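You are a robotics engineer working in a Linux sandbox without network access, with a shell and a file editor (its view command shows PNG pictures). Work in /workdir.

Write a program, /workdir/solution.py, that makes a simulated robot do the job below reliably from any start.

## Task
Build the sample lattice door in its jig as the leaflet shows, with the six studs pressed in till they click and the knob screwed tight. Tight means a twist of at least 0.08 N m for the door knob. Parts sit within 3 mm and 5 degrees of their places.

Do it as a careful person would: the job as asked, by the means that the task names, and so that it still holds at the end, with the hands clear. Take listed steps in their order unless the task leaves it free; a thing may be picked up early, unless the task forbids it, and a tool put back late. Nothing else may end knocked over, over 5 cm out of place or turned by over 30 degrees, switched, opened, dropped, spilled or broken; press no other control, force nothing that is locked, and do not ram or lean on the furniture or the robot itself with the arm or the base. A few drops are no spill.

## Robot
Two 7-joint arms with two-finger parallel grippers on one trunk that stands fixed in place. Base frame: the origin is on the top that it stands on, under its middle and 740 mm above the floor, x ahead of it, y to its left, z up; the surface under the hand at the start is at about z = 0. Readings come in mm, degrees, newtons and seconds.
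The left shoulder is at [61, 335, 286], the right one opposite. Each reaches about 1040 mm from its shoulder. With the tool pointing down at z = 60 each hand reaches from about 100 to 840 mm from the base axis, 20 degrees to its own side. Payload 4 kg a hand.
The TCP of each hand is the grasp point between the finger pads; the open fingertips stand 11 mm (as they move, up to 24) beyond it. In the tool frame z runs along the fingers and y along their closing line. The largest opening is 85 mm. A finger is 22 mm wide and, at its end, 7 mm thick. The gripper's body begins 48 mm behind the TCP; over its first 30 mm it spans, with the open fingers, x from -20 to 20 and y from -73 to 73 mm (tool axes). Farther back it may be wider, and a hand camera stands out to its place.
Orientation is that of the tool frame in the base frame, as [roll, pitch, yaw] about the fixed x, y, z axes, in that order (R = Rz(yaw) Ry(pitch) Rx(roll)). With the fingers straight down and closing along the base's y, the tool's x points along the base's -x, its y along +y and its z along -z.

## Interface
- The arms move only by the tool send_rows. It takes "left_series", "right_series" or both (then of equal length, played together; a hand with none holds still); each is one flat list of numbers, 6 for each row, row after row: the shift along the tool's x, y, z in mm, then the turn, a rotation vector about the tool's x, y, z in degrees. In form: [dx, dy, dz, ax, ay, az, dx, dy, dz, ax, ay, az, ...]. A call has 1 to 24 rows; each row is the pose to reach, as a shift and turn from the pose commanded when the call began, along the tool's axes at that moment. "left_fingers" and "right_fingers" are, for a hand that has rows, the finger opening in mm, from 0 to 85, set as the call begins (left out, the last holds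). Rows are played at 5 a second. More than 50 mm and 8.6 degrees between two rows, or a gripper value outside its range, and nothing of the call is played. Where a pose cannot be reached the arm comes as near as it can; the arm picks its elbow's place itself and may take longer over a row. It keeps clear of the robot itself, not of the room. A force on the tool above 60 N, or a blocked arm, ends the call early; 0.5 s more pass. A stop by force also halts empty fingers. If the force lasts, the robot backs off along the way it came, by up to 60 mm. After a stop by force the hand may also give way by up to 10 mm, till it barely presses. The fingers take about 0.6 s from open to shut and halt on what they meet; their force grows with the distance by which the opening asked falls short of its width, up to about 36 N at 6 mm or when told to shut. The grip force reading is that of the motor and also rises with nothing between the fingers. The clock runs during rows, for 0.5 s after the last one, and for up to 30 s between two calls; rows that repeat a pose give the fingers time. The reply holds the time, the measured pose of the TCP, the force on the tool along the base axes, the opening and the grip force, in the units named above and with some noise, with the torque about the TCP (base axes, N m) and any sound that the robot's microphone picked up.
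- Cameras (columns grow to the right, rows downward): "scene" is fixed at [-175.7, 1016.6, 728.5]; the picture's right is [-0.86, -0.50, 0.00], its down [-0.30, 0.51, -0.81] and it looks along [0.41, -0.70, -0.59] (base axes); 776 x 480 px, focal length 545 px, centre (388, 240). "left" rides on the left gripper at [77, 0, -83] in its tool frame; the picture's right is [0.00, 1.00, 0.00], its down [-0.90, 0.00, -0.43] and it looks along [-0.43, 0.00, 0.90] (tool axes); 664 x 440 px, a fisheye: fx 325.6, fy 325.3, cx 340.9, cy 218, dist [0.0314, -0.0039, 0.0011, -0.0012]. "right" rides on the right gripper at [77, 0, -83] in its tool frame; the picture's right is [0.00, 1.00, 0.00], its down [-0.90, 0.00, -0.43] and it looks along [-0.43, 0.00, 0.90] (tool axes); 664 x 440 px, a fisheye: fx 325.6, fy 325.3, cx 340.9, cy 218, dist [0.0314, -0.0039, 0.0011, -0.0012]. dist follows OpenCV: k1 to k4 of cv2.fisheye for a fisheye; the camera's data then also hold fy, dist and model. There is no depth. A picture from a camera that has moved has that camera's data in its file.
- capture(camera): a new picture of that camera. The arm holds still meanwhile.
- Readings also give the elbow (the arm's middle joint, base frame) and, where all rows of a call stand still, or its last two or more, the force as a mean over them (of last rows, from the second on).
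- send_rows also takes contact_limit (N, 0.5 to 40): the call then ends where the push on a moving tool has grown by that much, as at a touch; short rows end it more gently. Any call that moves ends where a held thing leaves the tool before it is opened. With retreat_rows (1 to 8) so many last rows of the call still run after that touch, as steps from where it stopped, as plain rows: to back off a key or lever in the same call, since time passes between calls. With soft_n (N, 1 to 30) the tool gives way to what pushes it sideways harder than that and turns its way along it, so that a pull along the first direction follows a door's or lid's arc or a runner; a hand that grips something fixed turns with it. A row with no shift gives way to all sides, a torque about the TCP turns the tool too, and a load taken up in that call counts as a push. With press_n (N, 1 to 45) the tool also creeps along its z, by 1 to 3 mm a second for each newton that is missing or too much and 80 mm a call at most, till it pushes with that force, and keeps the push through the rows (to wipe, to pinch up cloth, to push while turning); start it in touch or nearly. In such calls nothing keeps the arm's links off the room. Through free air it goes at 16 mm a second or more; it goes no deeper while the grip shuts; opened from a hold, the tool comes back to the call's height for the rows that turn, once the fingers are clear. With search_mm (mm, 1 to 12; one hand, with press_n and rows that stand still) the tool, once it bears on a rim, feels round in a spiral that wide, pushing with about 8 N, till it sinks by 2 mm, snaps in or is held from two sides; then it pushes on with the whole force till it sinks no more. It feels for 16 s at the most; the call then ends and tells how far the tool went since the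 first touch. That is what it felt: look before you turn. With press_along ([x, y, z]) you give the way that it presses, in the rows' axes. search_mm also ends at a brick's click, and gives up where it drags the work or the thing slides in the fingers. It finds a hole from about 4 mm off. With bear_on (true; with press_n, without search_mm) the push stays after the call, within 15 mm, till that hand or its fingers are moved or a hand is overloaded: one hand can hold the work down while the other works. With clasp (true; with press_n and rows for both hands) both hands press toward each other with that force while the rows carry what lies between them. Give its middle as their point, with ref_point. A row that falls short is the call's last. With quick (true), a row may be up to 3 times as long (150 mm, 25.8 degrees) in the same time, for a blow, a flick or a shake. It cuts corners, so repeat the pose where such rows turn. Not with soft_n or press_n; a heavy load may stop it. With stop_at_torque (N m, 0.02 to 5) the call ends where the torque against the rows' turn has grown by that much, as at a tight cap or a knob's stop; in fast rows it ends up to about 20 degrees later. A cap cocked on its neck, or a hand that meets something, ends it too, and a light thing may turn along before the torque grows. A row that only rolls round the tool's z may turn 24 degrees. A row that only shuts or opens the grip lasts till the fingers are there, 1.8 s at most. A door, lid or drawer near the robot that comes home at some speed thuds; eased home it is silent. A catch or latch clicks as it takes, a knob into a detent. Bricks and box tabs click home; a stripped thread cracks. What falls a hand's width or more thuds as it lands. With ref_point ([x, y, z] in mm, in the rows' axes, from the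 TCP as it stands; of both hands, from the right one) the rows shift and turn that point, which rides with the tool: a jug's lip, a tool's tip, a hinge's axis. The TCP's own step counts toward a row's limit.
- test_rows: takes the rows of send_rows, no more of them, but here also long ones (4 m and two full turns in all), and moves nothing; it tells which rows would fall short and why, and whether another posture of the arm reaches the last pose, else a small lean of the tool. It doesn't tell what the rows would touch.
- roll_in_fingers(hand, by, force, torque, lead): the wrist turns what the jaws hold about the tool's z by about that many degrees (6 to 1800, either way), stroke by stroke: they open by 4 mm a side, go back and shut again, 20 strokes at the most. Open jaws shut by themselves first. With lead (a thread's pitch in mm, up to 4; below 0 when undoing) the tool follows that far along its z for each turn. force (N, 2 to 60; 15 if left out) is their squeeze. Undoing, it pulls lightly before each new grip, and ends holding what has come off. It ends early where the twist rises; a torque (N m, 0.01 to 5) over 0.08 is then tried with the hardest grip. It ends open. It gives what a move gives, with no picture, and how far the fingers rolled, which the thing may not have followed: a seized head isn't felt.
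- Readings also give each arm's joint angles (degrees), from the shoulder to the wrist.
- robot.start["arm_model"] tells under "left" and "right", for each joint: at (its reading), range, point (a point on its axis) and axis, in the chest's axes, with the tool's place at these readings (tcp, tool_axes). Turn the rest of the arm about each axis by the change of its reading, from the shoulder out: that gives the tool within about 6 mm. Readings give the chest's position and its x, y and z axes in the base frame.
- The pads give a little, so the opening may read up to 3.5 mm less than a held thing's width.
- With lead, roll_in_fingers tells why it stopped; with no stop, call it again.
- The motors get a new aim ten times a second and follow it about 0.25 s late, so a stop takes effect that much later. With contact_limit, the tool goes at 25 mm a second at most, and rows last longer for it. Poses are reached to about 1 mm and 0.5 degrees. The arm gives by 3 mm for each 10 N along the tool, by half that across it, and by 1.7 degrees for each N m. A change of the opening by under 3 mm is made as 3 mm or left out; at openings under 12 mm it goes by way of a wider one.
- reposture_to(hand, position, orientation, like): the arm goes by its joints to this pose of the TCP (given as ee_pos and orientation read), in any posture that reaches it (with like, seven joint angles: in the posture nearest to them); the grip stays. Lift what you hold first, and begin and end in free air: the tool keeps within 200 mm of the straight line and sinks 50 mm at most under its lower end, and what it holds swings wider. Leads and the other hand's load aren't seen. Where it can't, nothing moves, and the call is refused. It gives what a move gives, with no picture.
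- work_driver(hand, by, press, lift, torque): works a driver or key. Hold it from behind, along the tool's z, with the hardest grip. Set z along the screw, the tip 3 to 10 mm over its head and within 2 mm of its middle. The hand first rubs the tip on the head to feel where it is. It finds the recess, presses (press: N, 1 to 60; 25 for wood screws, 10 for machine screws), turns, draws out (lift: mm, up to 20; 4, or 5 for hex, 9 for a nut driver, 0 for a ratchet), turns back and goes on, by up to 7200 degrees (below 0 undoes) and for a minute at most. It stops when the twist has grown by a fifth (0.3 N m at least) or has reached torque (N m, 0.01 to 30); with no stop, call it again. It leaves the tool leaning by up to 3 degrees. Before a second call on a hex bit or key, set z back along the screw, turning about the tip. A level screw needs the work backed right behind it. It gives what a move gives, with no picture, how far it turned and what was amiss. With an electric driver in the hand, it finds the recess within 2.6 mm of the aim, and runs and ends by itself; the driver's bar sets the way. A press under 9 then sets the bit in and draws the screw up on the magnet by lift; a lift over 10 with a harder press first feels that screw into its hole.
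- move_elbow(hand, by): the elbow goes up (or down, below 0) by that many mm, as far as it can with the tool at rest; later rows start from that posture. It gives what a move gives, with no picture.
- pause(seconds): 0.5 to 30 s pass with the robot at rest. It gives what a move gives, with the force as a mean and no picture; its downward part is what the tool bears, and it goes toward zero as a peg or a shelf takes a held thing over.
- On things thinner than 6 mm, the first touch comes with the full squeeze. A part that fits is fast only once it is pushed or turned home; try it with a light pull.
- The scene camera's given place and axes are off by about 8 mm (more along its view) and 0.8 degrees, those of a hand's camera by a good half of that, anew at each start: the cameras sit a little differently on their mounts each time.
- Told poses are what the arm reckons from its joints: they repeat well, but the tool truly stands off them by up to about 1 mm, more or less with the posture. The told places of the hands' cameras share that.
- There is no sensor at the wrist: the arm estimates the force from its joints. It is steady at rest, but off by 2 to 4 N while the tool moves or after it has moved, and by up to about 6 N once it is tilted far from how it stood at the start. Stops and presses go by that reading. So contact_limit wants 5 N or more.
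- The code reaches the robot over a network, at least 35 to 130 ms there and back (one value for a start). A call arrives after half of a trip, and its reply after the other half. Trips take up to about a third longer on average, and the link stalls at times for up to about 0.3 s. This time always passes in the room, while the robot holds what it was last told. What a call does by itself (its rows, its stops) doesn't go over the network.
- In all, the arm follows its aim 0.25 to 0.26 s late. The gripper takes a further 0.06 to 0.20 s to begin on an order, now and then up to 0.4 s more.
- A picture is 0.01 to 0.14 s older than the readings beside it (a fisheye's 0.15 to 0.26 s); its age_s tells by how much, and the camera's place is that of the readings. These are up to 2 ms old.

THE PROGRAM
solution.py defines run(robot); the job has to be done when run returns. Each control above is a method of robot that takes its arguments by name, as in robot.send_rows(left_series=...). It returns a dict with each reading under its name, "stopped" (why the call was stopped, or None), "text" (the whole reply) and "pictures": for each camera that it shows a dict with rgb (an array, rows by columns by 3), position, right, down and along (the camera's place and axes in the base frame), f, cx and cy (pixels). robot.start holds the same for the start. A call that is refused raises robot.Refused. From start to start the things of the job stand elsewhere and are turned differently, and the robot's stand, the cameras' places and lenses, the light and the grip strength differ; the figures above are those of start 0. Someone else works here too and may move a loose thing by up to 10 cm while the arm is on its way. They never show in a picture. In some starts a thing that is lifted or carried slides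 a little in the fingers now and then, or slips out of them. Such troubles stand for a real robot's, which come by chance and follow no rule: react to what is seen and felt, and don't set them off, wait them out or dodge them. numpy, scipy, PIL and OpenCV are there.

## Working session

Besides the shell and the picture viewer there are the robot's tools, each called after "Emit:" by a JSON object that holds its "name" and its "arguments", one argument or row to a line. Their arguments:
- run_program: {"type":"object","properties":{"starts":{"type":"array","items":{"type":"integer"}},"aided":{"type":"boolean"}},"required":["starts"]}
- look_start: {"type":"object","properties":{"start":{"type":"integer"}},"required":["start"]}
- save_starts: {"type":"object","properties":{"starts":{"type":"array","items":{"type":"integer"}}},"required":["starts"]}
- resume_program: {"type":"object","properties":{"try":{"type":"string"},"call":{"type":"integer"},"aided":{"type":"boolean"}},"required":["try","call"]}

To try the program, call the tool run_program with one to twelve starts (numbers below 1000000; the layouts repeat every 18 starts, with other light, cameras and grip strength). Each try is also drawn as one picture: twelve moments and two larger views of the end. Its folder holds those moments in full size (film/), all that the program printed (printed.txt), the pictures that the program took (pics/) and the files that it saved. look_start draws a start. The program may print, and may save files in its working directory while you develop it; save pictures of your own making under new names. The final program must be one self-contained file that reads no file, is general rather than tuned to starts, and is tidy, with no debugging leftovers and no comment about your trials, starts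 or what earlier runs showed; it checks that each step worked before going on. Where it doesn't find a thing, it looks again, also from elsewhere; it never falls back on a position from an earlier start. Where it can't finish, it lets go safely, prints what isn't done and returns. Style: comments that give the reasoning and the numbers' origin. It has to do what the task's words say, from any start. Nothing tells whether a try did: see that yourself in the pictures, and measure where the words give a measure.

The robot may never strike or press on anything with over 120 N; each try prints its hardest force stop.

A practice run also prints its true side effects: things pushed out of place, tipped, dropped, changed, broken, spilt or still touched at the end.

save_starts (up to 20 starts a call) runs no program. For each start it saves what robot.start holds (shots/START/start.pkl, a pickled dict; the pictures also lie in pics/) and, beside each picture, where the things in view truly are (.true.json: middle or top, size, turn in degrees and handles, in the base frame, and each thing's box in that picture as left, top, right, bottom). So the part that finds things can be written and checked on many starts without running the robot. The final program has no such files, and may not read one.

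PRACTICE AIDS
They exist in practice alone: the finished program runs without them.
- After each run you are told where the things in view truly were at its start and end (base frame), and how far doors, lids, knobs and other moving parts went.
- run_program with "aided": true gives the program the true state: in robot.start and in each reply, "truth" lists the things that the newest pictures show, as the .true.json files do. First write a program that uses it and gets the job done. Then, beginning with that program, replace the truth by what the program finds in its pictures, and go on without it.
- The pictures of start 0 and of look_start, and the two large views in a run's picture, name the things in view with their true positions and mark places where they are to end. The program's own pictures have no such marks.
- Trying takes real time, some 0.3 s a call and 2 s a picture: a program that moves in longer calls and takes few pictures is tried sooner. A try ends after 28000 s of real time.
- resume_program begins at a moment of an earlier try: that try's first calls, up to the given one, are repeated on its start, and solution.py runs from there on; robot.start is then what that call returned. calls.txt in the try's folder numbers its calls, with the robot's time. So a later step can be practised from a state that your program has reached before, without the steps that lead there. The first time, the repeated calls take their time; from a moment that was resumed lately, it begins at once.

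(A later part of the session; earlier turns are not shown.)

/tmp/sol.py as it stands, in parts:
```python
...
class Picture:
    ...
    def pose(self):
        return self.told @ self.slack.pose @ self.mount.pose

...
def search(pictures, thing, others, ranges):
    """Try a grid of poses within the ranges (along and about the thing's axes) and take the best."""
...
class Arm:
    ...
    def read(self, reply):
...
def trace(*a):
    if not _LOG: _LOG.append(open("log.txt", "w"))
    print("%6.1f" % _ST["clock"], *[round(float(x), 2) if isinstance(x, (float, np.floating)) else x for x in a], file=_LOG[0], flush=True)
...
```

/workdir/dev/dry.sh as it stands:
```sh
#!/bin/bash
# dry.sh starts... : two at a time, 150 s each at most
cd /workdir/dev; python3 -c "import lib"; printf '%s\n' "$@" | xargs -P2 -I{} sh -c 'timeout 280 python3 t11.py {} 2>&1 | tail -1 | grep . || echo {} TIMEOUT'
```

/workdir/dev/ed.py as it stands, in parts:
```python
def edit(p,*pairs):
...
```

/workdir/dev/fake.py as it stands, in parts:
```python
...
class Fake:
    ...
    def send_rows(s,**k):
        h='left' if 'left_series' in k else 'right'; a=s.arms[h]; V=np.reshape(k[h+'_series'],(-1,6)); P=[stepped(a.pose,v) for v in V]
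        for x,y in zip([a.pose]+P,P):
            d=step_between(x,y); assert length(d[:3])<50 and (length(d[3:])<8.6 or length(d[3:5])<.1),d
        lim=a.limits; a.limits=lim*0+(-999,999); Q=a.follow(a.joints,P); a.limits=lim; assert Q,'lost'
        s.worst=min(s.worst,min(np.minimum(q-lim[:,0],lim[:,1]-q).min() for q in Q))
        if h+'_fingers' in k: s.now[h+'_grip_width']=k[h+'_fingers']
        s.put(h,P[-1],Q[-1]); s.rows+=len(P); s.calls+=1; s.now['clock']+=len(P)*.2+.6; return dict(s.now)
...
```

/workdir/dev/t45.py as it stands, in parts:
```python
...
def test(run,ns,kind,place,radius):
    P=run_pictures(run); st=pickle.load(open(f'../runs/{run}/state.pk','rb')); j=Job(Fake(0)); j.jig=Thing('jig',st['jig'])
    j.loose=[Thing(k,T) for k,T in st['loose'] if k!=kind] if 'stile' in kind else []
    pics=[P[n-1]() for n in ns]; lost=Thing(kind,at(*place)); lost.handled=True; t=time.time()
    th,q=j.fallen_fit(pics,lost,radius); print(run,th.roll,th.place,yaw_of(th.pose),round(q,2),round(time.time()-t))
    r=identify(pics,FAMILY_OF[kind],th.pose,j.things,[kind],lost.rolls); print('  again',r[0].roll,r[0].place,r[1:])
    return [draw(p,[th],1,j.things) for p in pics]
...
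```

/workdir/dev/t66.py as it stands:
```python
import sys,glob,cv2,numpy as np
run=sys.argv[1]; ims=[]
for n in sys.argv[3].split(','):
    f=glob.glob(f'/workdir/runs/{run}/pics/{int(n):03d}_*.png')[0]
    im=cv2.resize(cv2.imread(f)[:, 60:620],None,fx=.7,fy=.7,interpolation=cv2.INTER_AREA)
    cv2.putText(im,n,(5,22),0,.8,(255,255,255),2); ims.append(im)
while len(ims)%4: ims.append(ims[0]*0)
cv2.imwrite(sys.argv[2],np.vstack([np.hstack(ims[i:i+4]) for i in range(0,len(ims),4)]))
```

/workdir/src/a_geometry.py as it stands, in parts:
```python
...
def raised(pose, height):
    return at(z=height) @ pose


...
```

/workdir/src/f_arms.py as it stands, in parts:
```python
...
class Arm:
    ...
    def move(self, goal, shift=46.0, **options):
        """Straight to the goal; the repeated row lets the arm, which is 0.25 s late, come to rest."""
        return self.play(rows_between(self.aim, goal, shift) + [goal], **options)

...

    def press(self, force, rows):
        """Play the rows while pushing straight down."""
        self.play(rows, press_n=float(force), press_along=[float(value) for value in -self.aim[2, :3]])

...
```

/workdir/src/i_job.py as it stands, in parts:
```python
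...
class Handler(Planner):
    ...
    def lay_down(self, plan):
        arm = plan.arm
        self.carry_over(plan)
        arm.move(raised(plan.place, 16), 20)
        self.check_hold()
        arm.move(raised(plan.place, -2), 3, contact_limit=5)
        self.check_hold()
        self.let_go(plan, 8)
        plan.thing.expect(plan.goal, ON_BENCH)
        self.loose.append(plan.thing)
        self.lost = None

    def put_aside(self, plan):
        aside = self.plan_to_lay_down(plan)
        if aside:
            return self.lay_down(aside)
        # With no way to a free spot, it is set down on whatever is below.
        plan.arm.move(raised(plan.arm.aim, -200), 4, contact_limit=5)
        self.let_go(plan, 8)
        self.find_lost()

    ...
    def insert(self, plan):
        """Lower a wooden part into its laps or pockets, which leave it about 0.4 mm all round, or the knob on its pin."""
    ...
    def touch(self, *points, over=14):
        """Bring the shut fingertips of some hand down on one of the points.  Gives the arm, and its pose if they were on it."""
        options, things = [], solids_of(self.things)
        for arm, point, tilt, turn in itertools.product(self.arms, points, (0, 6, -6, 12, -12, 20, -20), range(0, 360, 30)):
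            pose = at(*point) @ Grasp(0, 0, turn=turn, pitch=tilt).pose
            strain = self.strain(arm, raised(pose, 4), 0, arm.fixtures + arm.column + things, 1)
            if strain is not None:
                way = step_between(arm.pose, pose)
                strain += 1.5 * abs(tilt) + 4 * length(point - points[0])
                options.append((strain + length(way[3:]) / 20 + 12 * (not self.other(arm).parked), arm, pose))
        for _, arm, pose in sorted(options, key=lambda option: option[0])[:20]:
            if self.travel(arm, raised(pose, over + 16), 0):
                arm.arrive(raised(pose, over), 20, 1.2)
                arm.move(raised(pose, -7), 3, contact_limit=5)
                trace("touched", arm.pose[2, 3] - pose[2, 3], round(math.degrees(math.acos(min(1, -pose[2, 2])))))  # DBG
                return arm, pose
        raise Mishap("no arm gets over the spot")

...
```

View /workdir/runs/025_start52/film.png

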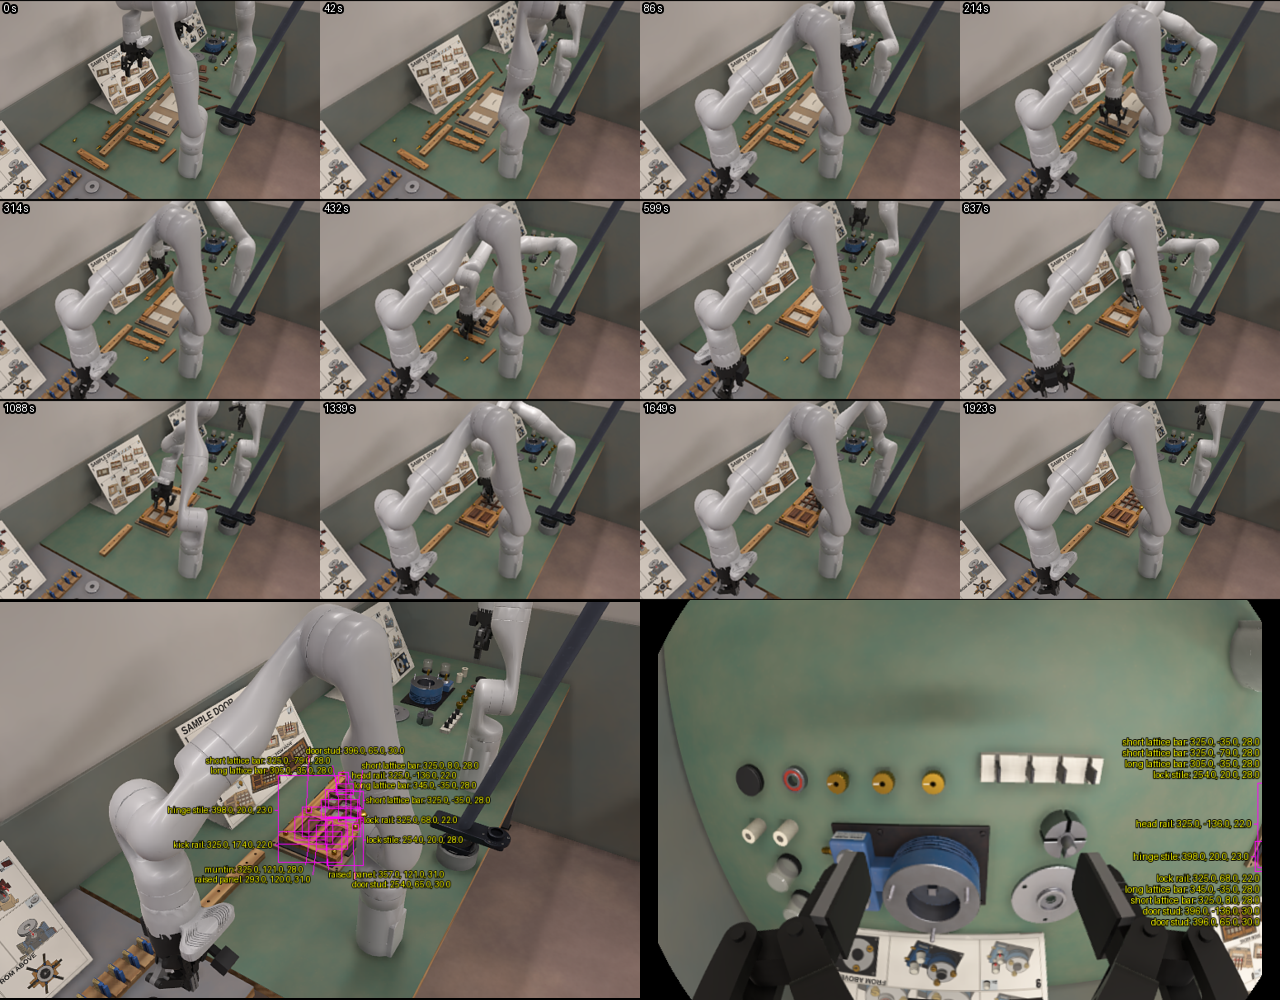

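```bash
cd /workdir && ls runs/*/log.txt | wc -l; python3 - <<'E'
import glob,re,numpy as np
H=[]
for f in sorted(glob.glob('/workdir/runs/0[12][0-9]_start*/log.txt')):
    L=open(f).read().split('\n')
    for i,l in enumerate(L):
        m=re.search(r' touched (-?[\d.]+) (\d+)',l)
        if m:
            h=float(m[1]); H.append(h)
            if h>5 or h<-4.5:
                print(f.split('/')[3],l); print('    ',L[i-2][:230]); print('    ',L[i-1][:330]); 
H=np.array(H); print(len(H),np.percentile(H,[0.5,5,50,95,99.5]))
E
```

```text
102
018_start0 2983.9 touched 10.56 0
     2982.2   . r [363.2  65.1  78.8] d [ 0.2 -0.2 -0. ] 0.3 F [ 0.5 -1.4 -1.4] w 0.0  [ 54  40   4  94  -4  46 -49] 
     2983.9   . r [363.3  65.   69.4] d [ 0.3 -0.3 17.6] 0.3 F [ 0.2 -2.7  1. ] w 0.0 {'contact': 5} [ 54  41   3  94  -4  45 -49] ["stopped in row 5 (right hand): the force on the tool changed by as much as was asked; the commanded pose now lies on the row's line, as far along as the tool got"]
018_start0 2996.9 touched 9.66 0
     2995.1   . r [286.5  65.3  78.2] d [-0.2  0.  -0.6] 0.1 F [ 0.7 -0.8  0.3] w 0.0  [ 62  36   4 103  -3  41 -57] 
     2996.9   . r [286.4  65.4  68.5] d [-0.3  0.1 16.7] 0.2 F [-1.7 -1.2  1.8] w 0.0 {'contact': 5} [ 62  37   4 103  -3  40 -57] ["stopped in row 6 (right hand): the force on the tool changed by as much as was asked; the commanded pose now lies on the row's line, as far along as the tool got"]
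018_start0 3009.7 touched 10.36 0
     3008.1   . r [363.   65.1  78.7] d [-0.  -0.2 -0.1] 0.4 F [ 1.4 -1.   0. ] w 0.0  [ 55  40   4  93  -3  47 -50] 
     3009.7   . r [363.4  65.3  69.2] d [ 0.4 -0.  17.4] 0.5 F [ 0.8 -0.7  0.7] w 0.0 {'contact': 5} [ 55  41   4  94  -3  46 -50] ["stopped in row 5 (right hand): the force on the tool changed by as much as was asked; the commanded pose now lies on the row's line, as far along as the tool got"]
018_start0 3042.8 touched 6.46 0
     3040.8   . r [363.4  22.5  77.9] d [ 0.3  0.4 -0.9] 0.2 F [ 0.2 -2.3  0.9] w 0.0  [ 24  44 -40 100  36  50 -80] 
     3042.8   . r [364.   23.9  65.3] d [ 0.9  1.8 13.5] 0.2 F [-0.8 -1.5  3.6] w 0.0 {'contact': 5} [ 25  46 -38 100  37  48 -81] ["stopped in row 7 (right hand): the force on the tool changed by as much as was asked; the commanded pose now lies on the row's line, as far along as the tool got"]
018_start0 3069.3 touched 7.16 0
     3067.5   . r [363.4  22.1  78.5] d [ 0.3  0.  -0.3] 0.3 F [-1.4 -1.4 -1.3] w 0.0  [ 25  44 -38 100  34  49 -78] 
     3069.3   . r [363.2  22.5  66. ] d [ 0.1  0.4 14.2] 0.4 F [-0.5 -0.1  1.4] w 0.0 {'contact': 5} [ 26  45 -37 100  35  47 -79] ["stopped in row 6 (right hand): the force on the tool changed by as much as was asked; the commanded pose now lies on the row's line, as far along as the tool got"]
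018_start1 1407.4 touched 7.38 0
     1405.6   . l [345.5 209.5  79.1] d [ 0.4 -0.2  0.2] 0.4 F [-0.5 -0.6  1.8] w 0.0  [  6  26 -21 129  19  28  47] 
     1407.4   . l [346.4 209.1  66.3] d [ 1.3 -0.6 14.4] 0.4 F [-0.5 -0.4  1.8] w 0.0 {'contact': 5} [  8  28 -19 130  21  25  46] ["stopped in row 6 (left hand): the force on the tool changed by as much as was asked; the commanded pose now lies on the row's line, as far along as the tool got"]
018_start1 1426.5 touched 7.28 0
     1424.6   . l [345.7 209.2  79.1] d [ 0.6 -0.5  0.2] 0.2 F [-0.5 -1.4  0.9] w 0.0  [  6  26 -22 129  20  28  47] 
     1426.5   . l [346.2 209.2  66.2] d [ 1.1 -0.5 14.3] 0.2 F [-0.4 -2.2  2.3] w 0.0 {'contact': 5} [  7  28 -20 130  21  25  45] ["stopped in row 6 (left hand): the force on the tool changed by as much as was asked; the commanded pose now lies on the row's line, as far along as the tool got"]
018_start1 2995.4 touched 10.48 0
     2993.5   . r [363.6 221.6  79.6] d [ 0.3 -0.6  0.7] 0.4 F [ 1.  -2.8  1.5] w 0.0  [ 54  57 -18  60  17  65 -71] 
     2995.4   . r [363.  222.6  69.4] d [-0.3  0.4 17.5] 0.4 F [ 0.6 -0.9  1.6] w 0.0 {'contact': 5} [ 54  57 -18  61  17  64 -71] ["stopped in row 7 (right hand): the force on the tool changed by as much as was asked; the commanded pose now lies on the row's line, as far along as the tool got"]
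018_start1 3006.5 touched 8.58 0
     3004.6   . r [287.  221.9  79.1] d [ 0.  -0.3  0.2] 0.2 F [ 0.3 -0.6 -1.1] w 0.0  [ 60  52 -16  69  15  60 -77] 
     3006.5   . r [286.7 222.2  67.5] d [-0.3  0.  15.6] 0.2 F [-0.1 -0.2  0.3] w 0.0 {'contact': 5} [ 60  53 -16  70  15  59 -78] ["stopped in row 7 (right hand): the force on the tool changed by as much as was asked; the commanded pose now lies on the row's line, as far along as the tool got"]
018_start1 3017.0 touched 10.38 0
     3015.5   . r [363.8 222.6  79.1] d [0.5 0.4 0.2] 0.4 F [ 1.2 -1.4 -1. ] w 0.0  [ 55  57 -16  59  14  66 -69] 
     3017.0   . r [363.1 222.2  69.3] d [-0.2 -0.  17.4] 0.4 F [ 1.9 -1.2  0. ] w 0.0 {'contact': 5} [ 55  58 -15  60  14  65 -69] ["stopped in row 5 (right hand): the force on the tool changed by as much as was asked; the commanded pose now lies on the row's line, as far along as the tool got"]
018_start1 3028.0 touched 7.98 0
     3026.0   . r [286.4 221.4  79.2] d [-0.6 -0.8  0.3] 0.5 F [ 1.6 -0.8 -0.5] w 0.0  [ 61  52 -14  69  13  60 -76] 
     3028.0   . r [287.4 222.2  66.9] d [ 0.4  0.  15. ] 0.5 F [ 0.1 -0.6  0.4] w 0.0 {'contact': 5} [ 61  53 -14  70  13  59 -76] ["stopped in row 7 (right hand): the force on the tool changed by as much as was asked; the commanded pose now lies on the row's line, as far along as the tool got"]
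018_start2  540.9 touched 9.31 0
      539.0   . l [376.9  64.2  76.2] d [ 0.5 -0.3 -0.6] 0.3 F [-1.6  0.2 -1.6] w 0.0  [ 23  36 -24 110  23  39 -61] 
      540.9   . l [377.1  64.6  66.1] d [ 0.7  0.1 16.3] 0.3 F [-0.9  0.6 -0.9] w 0.0 {'contact': 5} [ 24  37 -23 111  23  37 -61] ["stopped in row 6 (left hand): the force on the tool changed by as much as was asked; the commanded pose now lies on the row's line, as far along as the tool got"]
018_start2  567.3 touched 9.01 0
      565.5   . l [376.9  64.3  76.8] d [ 0.5 -0.2  0. ] 0.3 F [-0.7 -1.  -0.4] w 0.0  [ 25  35 -21 110  20  38 -59] 
      567.3   . l [376.8  64.2  65.8] d [ 0.4 -0.3 16. ] 0.3 F [-0.8 -1.  -0.9] w 0.0 {'contact': 5} [ 26  36 -20 111  20  36 -59] ["stopped in row 6 (left hand): the force on the tool changed by as much as was asked; the commanded pose now lies on the row's line, as far along as the tool got"]
018_start2 3557.5 touched 8.21 0
     3555.6   . r [286.7 207.3  79.3] d [-0.3 -0.8  0.5] 0.1 F [ 1.   2.7 -0.3] w 0.0  [ 66  50  -2  73   2  57 -38] 
     3557.5   . r [286.9 207.4  67. ] d [-0.1 -0.7 15.2] 0.2 F [0.1 2.  1. ] w 0.0 {'contact': 5} [ 66  50  -2  74   2  56 -38] ["stopped in row 7 (right hand): the force on the tool changed by as much as was asked; the commanded pose now lies on the row's line, as far along as the tool got"]
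018_start2 3581.5 touched 8.21 0
     3579.7   . r [286.9 207.6  78.4] d [-0.1 -0.5 -0.4] 0.3 F [ 0.1  1.2 -0.6] w 0.0  [ 66  50  -2  73   2  57 -38] 
     3581.5   . r [286.8 207.9  67. ] d [-0.2 -0.2 15.2] 0.3 F [-0.6  0.9  1.5] w 0.0 {'contact': 5} [ 66  51  -2  74   2  56 -38] ["stopped in row 6 (right hand): the force on the tool changed by as much as was asked; the commanded pose now lies on the row's line, as far along as the tool got"]
018_start7  908.1 touched 9.53 0
      906.2   . r [377.  -35.3  76.9] d [ 0.9 -0.   0.2] 0.4 F [-1.7 -1.1  0.9] w 0.0  [ 33  36 -15 106  14  40 -55] 
      908.1   . r [377.2 -35.3  66.2] d [ 1.1 -0.  16.5] 0.3 F [-1.3  0.3  1.7] w 0.0 {'contact': 5} [ 33  37 -14 107  14  38 -56] ["stopped in row 6 (right hand): the force on the tool changed by as much as was asked; the commanded pose now lies on the row's line, as far along as the tool got"]
018_start7  934.4 touched 9.73 0
      932.7   . r [375.3 -34.7  76.6] d [-0.8  0.6 -0.1] 0.4 F [-1.3  0.4  1.1] w 0.0  [ 34  36 -13 107  12  39 -54] 
      934.4   . r [375.5 -34.3  66.4] d [-0.6  1.  16.7] 0.4 F [-1.7  1.3  1.1] w 0.0 {'contact': 5} [ 34  37 -12 107  12  38 -54] ["stopped in row 5 (right hand): the force on the tool changed by as much as was asked; the commanded pose now lies on the row's line, as far along as the tool got"]
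018_start7 1049.5 touched 9.63 0
     1047.6   . r [376.2 -35.3  76.7] d [ 0.1 -0.   0. ] 0.2 F [-1.8  0.5  0.4] w 0.0  [ 38  35  -7 107   6  39 -48] 
     1049.5   . r [376.9 -35.9  66.3] d [ 0.8 -0.6 16.6] 0.2 F [-2.9 -1.3  1.4] w 0.0 {'contact': 5} [ 38  36  -7 107   6  37 -48] ["stopped in row 7 (right hand): the force on the tool changed by as much as was asked; the commanded pose now lies on the row's line, as far along as the tool got"]
018_start7 1076.0 touched 9.63 0
     1074.2   . r [375.8 -35.   76.3] d [-0.3  0.3 -0.4] 0.3 F [0.1 0.  0.4] w 0.0  [ 38  35  -6 107   5  38 -47] 
     1076.0   . r [376.4 -35.8  66.3] d [ 0.3 -0.5 16.6] 0.3 F [ 0.2  0.5 -0.3] w 0.0 {'contact': 5} [ 38  36  -6 108   5  37 -48] ["stopped in row 6 (right hand): the force on the tool changed by as much as was asked; the commanded pose now lies on the row's line, as far along as the tool got"]
018_start9  945.7 touched 6.9 0
      943.9   . r [254.1 169.9  78.5] d [-0.6  0.1 -0.1] 0.2 F [-0.6  0.4 -2.2] w 0.0  [ 54  47 -25  85  23  53   4] 
      945.7   . r [254.3 169.6  65.5] d [-0.4 -0.2 13.9] 0.2 F [-0.2  1.2  0.6] w 0.0 {'contact': 5} [ 54  48 -25  85  23  52   4] ["stopped in row 6 (right hand): the force on the tool changed by as much as was asked; the commanded pose now lies on the row's line, as far along as the tool got"]
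018_start9  965.3 touched 6.8 0
      963.5   . r [254.9 170.5  78.8] d [0.2 0.7 0.2] 0.1 F [-0.7  0.1 -0.4] w 0.0  [ 55  47 -25  84  22  54   4] 
      965.3   . r [255.1 170.5  65.4] d [ 0.4  0.7 13.8] 0.1 F [-1.1 -1.2  1. ] w 0.0 {'contact': 5} [ 55  48 -24  85  23  52   4] ["stopped in row 6 (right hand): the force on the tool changed by as much as was asked; the commanded pose now lies on the row's line, as far along as the tool got"]
020_start30  560.1 touched 8.4 0
      558.7   . l [443.2 215.6  58.8] d [ 0.1 -0.6 -0. ] 0.4 F [-1.4  0.1 -0.7] w 0.0  [-18  47 -53 113  52  48  -6] 
      560.1   . l [443.9 215.7  53.2] d [ 0.8 -0.5 15.4] 0.3 F [-1.2  0.4  0.4] w 0.0 {'contact': 5} [-17  48 -52 113  53  47  -6] ["stopped in row 4 (left hand): the force on the tool changed by as much as was asked; the commanded pose now lies on the row's line, as far along as the tool got"]
021_start2  325.1 touched 5.02 0
      322.6   . l [395.7 126.7  84.6] d [-0.6 -0.2 -0.1] 0.3 F [-0.4  0.9 -1.8] w 0.0  [  16   32  -22  114   19   38 -140] 
      325.1   . l [395.8 126.7  61.7] d [-0.5 -0.2 12. ] 0.2 F [-0.7  0.  -0.5] w 0.0 {'contact': 5} [  17   35  -20  115   20   33 -141] ["stopped in row 10 (left hand): the force on the tool changed by as much as was asked; the commanded pose now lies on the row's line, as far along as the tool got"]
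021_start2  339.2 touched 5.02 0
      336.7   . l [396.1 313.9  84.2] d [ 0.  -0.  -0.5] 0.0 F [-0.5 -0.4 -1.4] w 0.0  [ -14   27  -22  124   19   32 -112] 
      339.2   . l [395.3 313.6  61.7] d [-0.8 -0.3 12. ] 0.0 F [-1.5  0.3 -0.5] w 0.0 {'contact': 5} [ -12   30  -19  126   21   27 -114] ["stopped in row 10 (left hand): the force on the tool changed by as much as was asked; the commanded pose now lies on the row's line, as far along as the tool got"]
021_start5  322.1 touched -6.96 0
      318.9   . l [153.6 714.   85.5] d [0.1 0.  0.4] 0.2 F [ 0.1  0.9 -0.3] w 0.0  [-63  31  18 114 -15  37  31] 
      322.1   . l [153.2 713.7  50.1] d [-0.3 -0.3  0. ] 0.3 F [-1.   2.3  2.9] w 0.0 {'contact': 5} [-65  35  16 116 -17  32  33] 
022_start3 1289.5 touched 11.0 6
     1288.3   . r [ 297.1 -258.9   70.9] d [-0.4  0.5  0.3] 0.1 F [-1.1 -0.4 -0.6] w 0.0  [-18  28 -38 136  28  28 107] 
     1289.5   . r [ 297.4 -258.7   67.6] d [-0.1  0.7 18. ] 0.1 F [-0.3 -0.6 -0.7] w 0.0 {'contact': 5} [-17  29 -37 136  29  27 106] ["stopped in row 3 (right hand): the force on the tool changed by as much as was asked; the commanded pose now lies on the row's line, as far along as the tool got"]
023_start1 1412.3 touched 6.08 0
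     1410.7   . l [344.1 391.2  64.4] d [1.1 0.1 0.5] 0.3 F [ 0.3 -1.5  0.4] w 0.0  [  22   30   46  136  -47   31 -118] 
     1412.3   . l [343.8 390.6  56. ] d [ 0.8 -0.5 13.1] 0.3 F [ 0.  -1.1  2.4] w 0.0 {'contact': 5} [  20   32   44  136  -49   29 -116] ["stopped in row 5 (left hand): the force on the tool changed by as much as was asked; the commanded pose now lies on the row's line, as far along as the tool got"]
023_start6 1319.2 touched -7.59 0
     1316.8   . l [321.3 392.4  91.3] d [ 0.3 -1.  -0.1] 0.1 F [-1.5  0.   1.3] w 0.0  [-15  19  -2 136   2  25  42] 
     1319.2   . l [321.4 393.1  69.8] d [ 0.4 -0.3 -0.6] 0.1 F [-1.1  0.7  1.5] w 0.0 {'contact': 5} [-15  22  -2 137   2  20  42] 
023_start9  372.4 touched 7.17 0
      370.0   . r [227.8  13.2  84.6] d [-0.2 -0.3 -0. ] 0.3 F [-2.5 -1.4  2.5] w 0.0  [ 63  29  -1 117   0  34 -64] 
      372.4   . r [228.2  13.7  63.8] d [ 0.2  0.2 14.2] 0.3 F [-2.1  0.8 -0.3] w 0.0 {'contact': 5} [ 63  32  -1 118   0  30 -64] ["stopped in row 9 (right hand): the force on the tool changed by as much as was asked; the commanded pose now lies on the row's line, as far along as the tool got"]
1234 [-2.32185 -1.54    -0.99     3.801    9.65505]
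```

```bash
cd /workdir && python3 dev/t66.py 025_start52 pics/p.png 805,821,826,834,836,838,840,842
```

```text
(no output)
```

View /workdir/pics/p.png

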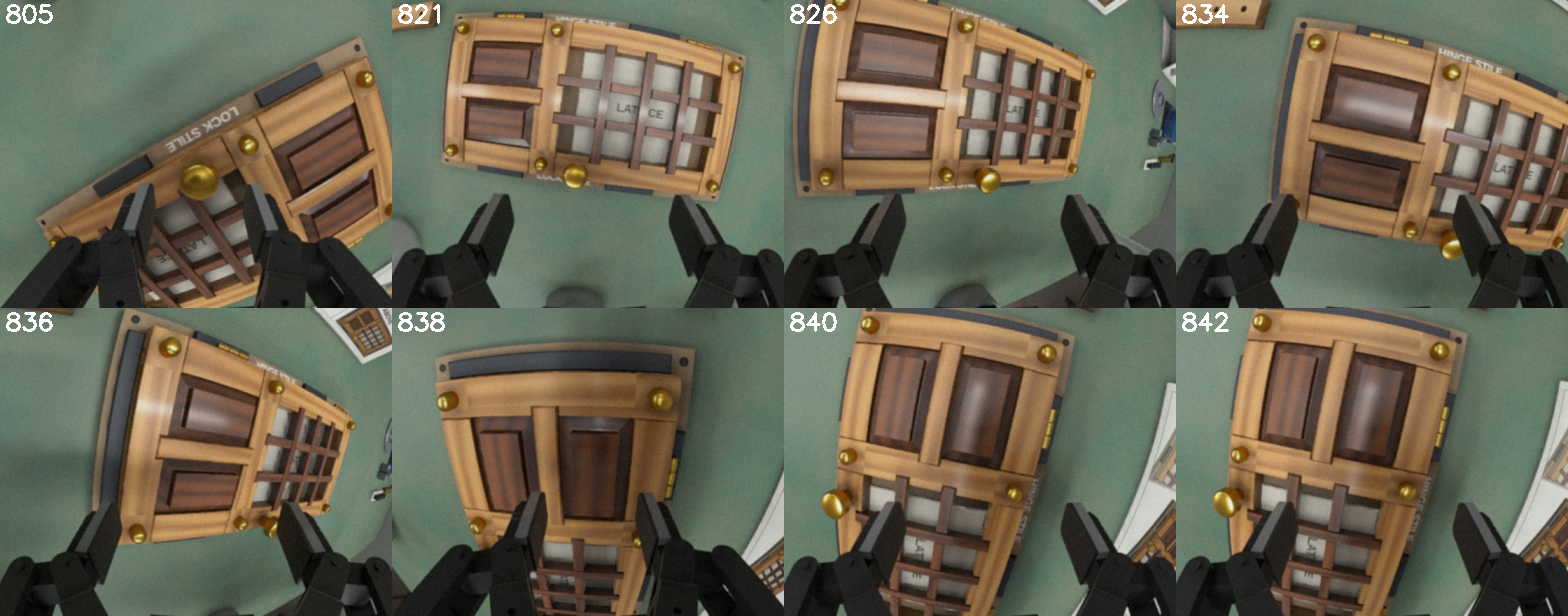

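```bash
cd /workdir && cp solution.py /tmp/final_025.py && cp -r src /tmp/src_025 && cat > solution.py <<'E'
def show(tag, r):
    print(tag, r["clock"], r["right_ee_pos"], r["right_orientation"], r["right_force"], r["right_grip_width"], r["right_joint angles"], r["stopped"])
def run(robot):
    show("start", robot.start)
    def go(dz, step, **k):
        n = max(1, int(abs(dz) / step + .99))
        rows = [[0, 0, dz * min(i + 1, n) / n, 0, 0, 0] for i in range(n + 1)]
        r = robot.send_rows(right_series=[float(v) for row in rows for v in row], **k)
        return r
    z0 = robot.start["right_ee_pos"][2]
    for i in range(8):
        r = go(35, 3, contact_limit=5); show("down", r)
        r = go(r["right_ee_pos"][2] - z0, 15); show("up", r)
E
```

```text
(no output)
```

Emit:
{"name": "resume_program", "arguments": {
  "try": "025_start52",
  "call": 774
}}

```text
start 52: the program ran to its end; ended at 1711 s after 16 calls; force stops 0; side effects: none; picture: runs/026_start52/film.png
truly, at the start (base frame, mm): hinge stile middle [487.0, 210.0, 11.0], turned -90.0 degrees; lock stile middle [485.0, -151.0, 16.0], turned -88.0 degrees; kick rail middle [444.0, 509.0, 10.0], turned 86.0 degrees; lock rail middle [308.0, 319.0, 10.0], turned -84.0 degrees; head rail middle [305.0, 260.0, 10.0], turned -90.0 degrees; muntin middle [170.0, 313.0, 6.0], turned -100.0 degrees; raised panel middle [297.0, -349.0, 9.0], turned 4.0 degrees; long lattice bar middle [370.0, -286.0, 6.0], turned -90.0 degrees; raised panel middle [337.0, -461.0, 9.0], turned -71.0 degrees; long lattice bar middle [504.0, -409.0, 6.0], turned -43.0 degrees; short lattice bar middle [146.0, -86.0, 6.0], turned -35.0 degrees; short lattice bar middle [183.0, -215.0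, 6.0], turned -90.0 degrees; short lattice bar middle [252.0, -253.0, 6.0], turned 84.0 degrees; door stud middle [137.0, 228.0, 7.0], turned 39.0 degrees; door stud middle [304.0, 225.0, 7.0], turned 30.0 degrees; door stud middle [441.0, 152.0, 7.0], turned 156.0 degrees
truly, at the end (base frame, mm): hinge stile middle [398.0, 20.0, 23.0], turned -90.0 degrees; lock stile middle [254.0, 20.0, 28.0], turned -90.0 degrees; kick rail middle [325.0, 174.0, 22.0], turned -90.0 degrees; lock rail middle [325.0, 68.0, 22.0], turned -90.0 degrees; head rail middle [325.0, -136.0, 22.0], turned -90.0 degrees; muntin middle [325.0, 121.0, 28.0], turned -90.0 degrees; raised panel middle [357.0, 121.0, 31.0], turned 90.0 degrees; long lattice bar middle [345.0, -35.0, 28.0], turned -90.0 degrees; raised panel middle [293.0, 120.0, 31.0], turned -90.0 degrees; long lattice bar middle [305.0, -35.0, 28.0], turned -90.0 degrees; short lattice bar middle [325.0, 8.0, 28.0], turned -90.0 degrees; short lattice bar middle [325.0, -79.0, 28.0], turned -90.0 degrees; short lattice bar middle [325.0, -35.0, 28.0], turned 90.0 degrees; door stud middle [254.0, 65.0, 30.0], turned -55.0 degrees; door stud middle [396.0, -136.0, 30.0], turned -55.0 degrees; door stud middle [396.0, 65.0, 30.0], turned -107.0 degrees
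.1] [1.7, -2.1, -2.8] 0.0 [38.1, 51.7, -37.9, 78.2, 33.3, 61.0, -81.4] None
down 1690.9 [357.8, 143.3, 87.0] [-179.8, 0.0, -0.1] [1.6, -1.8, 0.5] 0.0 [38.2, 52.1, -37.6, 78.6, 33.5, 60.4, -81.6] stopped in row 3 (right hand): the force on the tool changed by as much as was asked; the commanded pose now lies on the row's line, as far along as the tool got
up 1691.9 [357.7, 143.2, 92.0] [-179.7, 0.0, -0.1] [0.8, -1.4, -0.6] 0.0 [38.2, 51.6, -37.7, 78.4, 33.2, 60.9, -81.4] None
down 1693.7 [357.9, 143.3, 81.1] [-179.8, 0.0, -0.1] [1.4, -0.3, 0.5] 0.0 [38.4, 52.4, -37.1, 78.8, 33.5, 59.6, -81.6] stopped in row 6 (right hand): the force on the tool changed by as much as was asked; the commanded pose now lies on the row's line, as far along as the tool got
up 1694.7 [357.8, 142.6, 91.8] [-179.8, 0.0, -0.1] [1.8, -2.1, 1.4] 0.0 [38.3, 51.5, -37.4, 78.5, 32.9, 60.7, -81.2] None
down 1697.7 [357.9, 143.4, 62.6] [-179.8, 0.0, -0.1] [1.4, -0.8, 4.6] 0.0 [39.0, 53.7, -35.7, 79.6, 33.8, 57.4, -81.9] stopped in row 12 (right hand): the force on the tool changed by as much as was asked; the commanded pose now lies on the row's line, as far along as the tool got
up 1699.0 [358.3, 143.7, 92.5] [-179.7, 0.0, -0.1] [0.2, -1.1, -0.4] 0.0 [38.7, 51.3, -36.6, 78.2, 32.1, 60.7, -80.6] None
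down 1702.0 [358.0, 143.1, 63.1] [-179.8, 0.0, -0.1] [1.5, 0.3, 2.9] 0.0 [39.3, 53.5, -35.0, 79.6, 33.1, 57.1, -81.5] stopped in row 12 (right hand): the force on the tool changed by as much as was asked; the commanded pose now lies on the row's line, as far along as the tool got
up 1703.2 [357.6, 143.0, 92.0] [-179.7, 0.0, -0.1] [2.0, 0.0, -0.9] 0.0 [39.0, 51.0, -35.8, 78.5, 31.5, 60.2, -80.3] None
down 1705.5 [358.1, 143.3, 72.6] [-179.8, 0.0, -0.1] [-0.4, 0.2, 2.2] 0.0 [39.4, 52.5, -34.8, 79.3, 32.1, 58.0, -80.7] stopped in row 8 (right hand): the force on the tool changed by as much as was asked; the commanded pose now lies on the row's line, as far along as the tool got
up 1706.7 [357.8, 143.7, 92.3] [-179.7, 0.0, -0.1] [1.3, -0.8, 0.4] 0.0 [39.3, 50.9, -35.4, 78.4, 31.0, 60.2, -80.0] None
down 1709.8 [358.0, 142.9, 62.9] [-179.8, 0.0, -0.1] [-0.2, -1.6, 4.6] 0.0 [39.9, 53.1, -33.8, 79.7, 32.0, 56.7, -80.7] stopped in row 12 (right hand): the force on the tool changed by as much as was asked; the commanded pose now lies on the row's line, as far along as the tool got
up 1711.0 [357.7, 142.6, 91.5] [-179.8, 0.0, -0.1] [0.9, -1.2, -0.1] 0.0 [39.6, 50.7, -34.6, 78.6, 30.4, 59.8, -79.5] None
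```

```bash
cd /workdir && cut -c1-150 runs/026_start52/printed.txt | head -6; python3 - <<'E'
import sys; sys.path.insert(0,'/workdir/dev')
from ed import edit
edit('src/f_arms.py',('''    def press(self, force, rows):
''','''    def feel_down(self, goal, shift, within):
        """Go down toward the goal till something is felt, which is expected within that height over it."""
        self.move(goal, shift, contact_limit=5)
        # The force reading wanders by 4 N or so on the way, so a stop that comes early is put to a firmer test.
        if "force on the tool changed" in str(self.stopped) and self.pose[2, 3] > goal[2, 3] + within:
            trace("EARLY", self.pose[2, 3] - goal[2, 3])  # DBG
            self.move(goal, shift, contact_limit=8)

    def press(self, force, rows):
'''))
edit('src/i_job.py',
 ('arm.move(raised(plan.place, -2), 3, contact_limit=5)','arm.feel_down(raised(plan.place, -2), 3, 2 + 4)'),
 ('plan.arm.move(raised(plan.arm.aim, -200), 4, contact_limit=5)','plan.arm.feel_down(raised(plan.arm.aim, -200), 4, 0)'),
 ('arm.move(raised(pose, -7), 3, contact_limit=5)','arm.feel_down(raised(pose, -7), 3, 7 + 4)'))
E
grep -n "contact_limit" src/*.py; grep -n "stopped" dev/fake.py; bash dev/dry.sh 0 16
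```

```text
start 1683.6 [358.4, 143.3, 91.9] [-179.7, 0.0, -0.1] [1.5, -0.7, -1.4] 0.0 [37.7, 52.0, -38.7, 78.3, 34.0, 61.2, -81.9] None
down 1685.2 [358.2, 142.8, 82.0] [-179.8, 0.0, -0.1] [2.2, -1.4, 2.2] 0.0 [37.9, 52.7, -38.1, 78.8, 34.4, 60.1, -82.2] stopped in row 5 (right hand): 
up 1686.2 [357.6, 143.7, 92.6] [-179.7, 0.0, -0.1] [0.6, -0.9, -1.3] 0.0 [37.9, 51.8, -38.4, 78.3, 33.7, 61.2, -81.8] None
down 1688.3 [358.4, 143.8, 75.9] [-179.7, 0.0, -0.1] [0.5, -1.9, 0.4] 0.0 [38.3, 53.0, -37.5, 78.9, 34.3, 59.3, -82.1] stopped in row 8 (right hand): 
up 1689.6 [358.4, 143.5, 92.1] [-179.7, 0.0, -0.1] [1.7, -2.1, -2.8] 0.0 [38.1, 51.7, -37.9, 78.2, 33.3, 61.0, -81.4] None
down 1690.9 [357.8, 143.3, 87.0] [-179.8, 0.0, -0.1] [1.6, -1.8, 0.5] 0.0 [38.2, 52.1, -37.6, 78.6, 33.5, 60.4, -81.6] stopped in row 3 (right hand): 
src/f_arms.py:96:        self.move(goal, shift, contact_limit=5)
src/f_arms.py:100:            self.move(goal, shift, contact_limit=8)
src/i_job.py:128:        arm.move(plan.pick, 5, contact_limit=7)
src/i_job.py:212:            taker.move(grip, 5, contact_limit=8)
src/i_job.py:260:        plan.arm.move(aim, 2.5, contact_limit=6)
src/i_job.py:401:                    arm.move(pose, 5, contact_limit=7)
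0 1018 s 68 cpu 25 rep st*:l11/0 st*:r-2/0 lo:r0/0 Pr0 Pr0 hi:l0/0 Pl0 Pl0 he:l0/10 Pl0 Pl0 lo:l-20/0 Pl0 Pl0 ki:r38/0 Pr0 Pr0 st:l5/18 st:l5/18 st:l5/18 st:l5/18 st:r5/18 st*:l9/40 st:r5/18 Pr0 Pr0 Pr0 Pr0 Pr0 Pr0 mu:l0/20 Pl0 Pl0 pa:l0/0 Pl0 Pl0 pa:r0/45 Pr0 Pr0 lo:r0/0 Pr0 Pr0 lo:r0/0 Pr0 Pr0 sh:r0/0 Pr0 Pr0 sh:r0/10 Pr0 Pr0 sh:l41/20 Pl0 Pl0 kn:l0/0 Kr0 Pr0
16 920 s 98 cpu 14 rep st*:l4/0 st*:l-4/17 hi:l0/0 Pl0 Pl0 lo:l0/0 Pl0 Pl0 he:l0/10 Pl0 Pl0 lo:l0/10 Pl0 Pl0 ki:l0/0 Pl0 Pl0 st:l5/18 st:l5/18 st:l5/18 st*:l4/0 st:l5/18 st*:l4/0 st:l2/30 st*:r7/3 st:r5/18 Pr0 Pr0 Pr0 Pr0 Pr0 Pr0 mu*:r-42/45 mu:r0/0 Pr0 Pr0 pa:r0/10 Pr0 Pr0 pa:r0/10 Pr0 Pr0 lo:r0/0 Pr0 Pr0 lo:r0/10 Pr0 Pr0 sh:r0/10 Pr0 Pr0 sh:r0/20 Pr0 Pr0 sh:r0/20 Pr0 Pr0 kn:r0/10 Kr0 Pr0
```

```bash
cd /workdir && for s in 025_start59 025_start54 024_start41; do echo $s; ls runs/$s/pics/*.png | sed 's/.*\///; s/_.*//' | tail -42 | tr '\n' ' '; echo; done
```

```text
025_start59
560 562 579 587 590 592 608 614 618 620 636 642 645 647 662 670 673 675 680 682 687 689 694 696 710 712 714 721 724 726 745 752 764 771 774 776 792 804 806 812 828 831 
025_start54
588 590 623 630 633 635 651 656 659 661 676 685 689 691 709 714 717 719 739 744 747 749 754 756 761 763 765 771 773 775 788 790 808 817 820 822 837 846 849 855 873 875 
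024_start41
681 683 685 690 692 697 699 701 712 714 716 718 720 725 728 730 749 757 768 773 776 778 783 785 787 793 795 800 802 804 817 820 824 830 833 835 850 860 862 868 886 888 
```

```bash
cd /workdir && python3 dev/t66.py 025_start59 pics/p.png 662,670,673,675,680,682,687,689,694,696,710,712,714,721,724,726; python3 dev/t66.py 025_start54 pics/q.png 739,744,747,749,754,756,761,763,765,771,773,775,788,790,808,817
```

```text
(no output)
```

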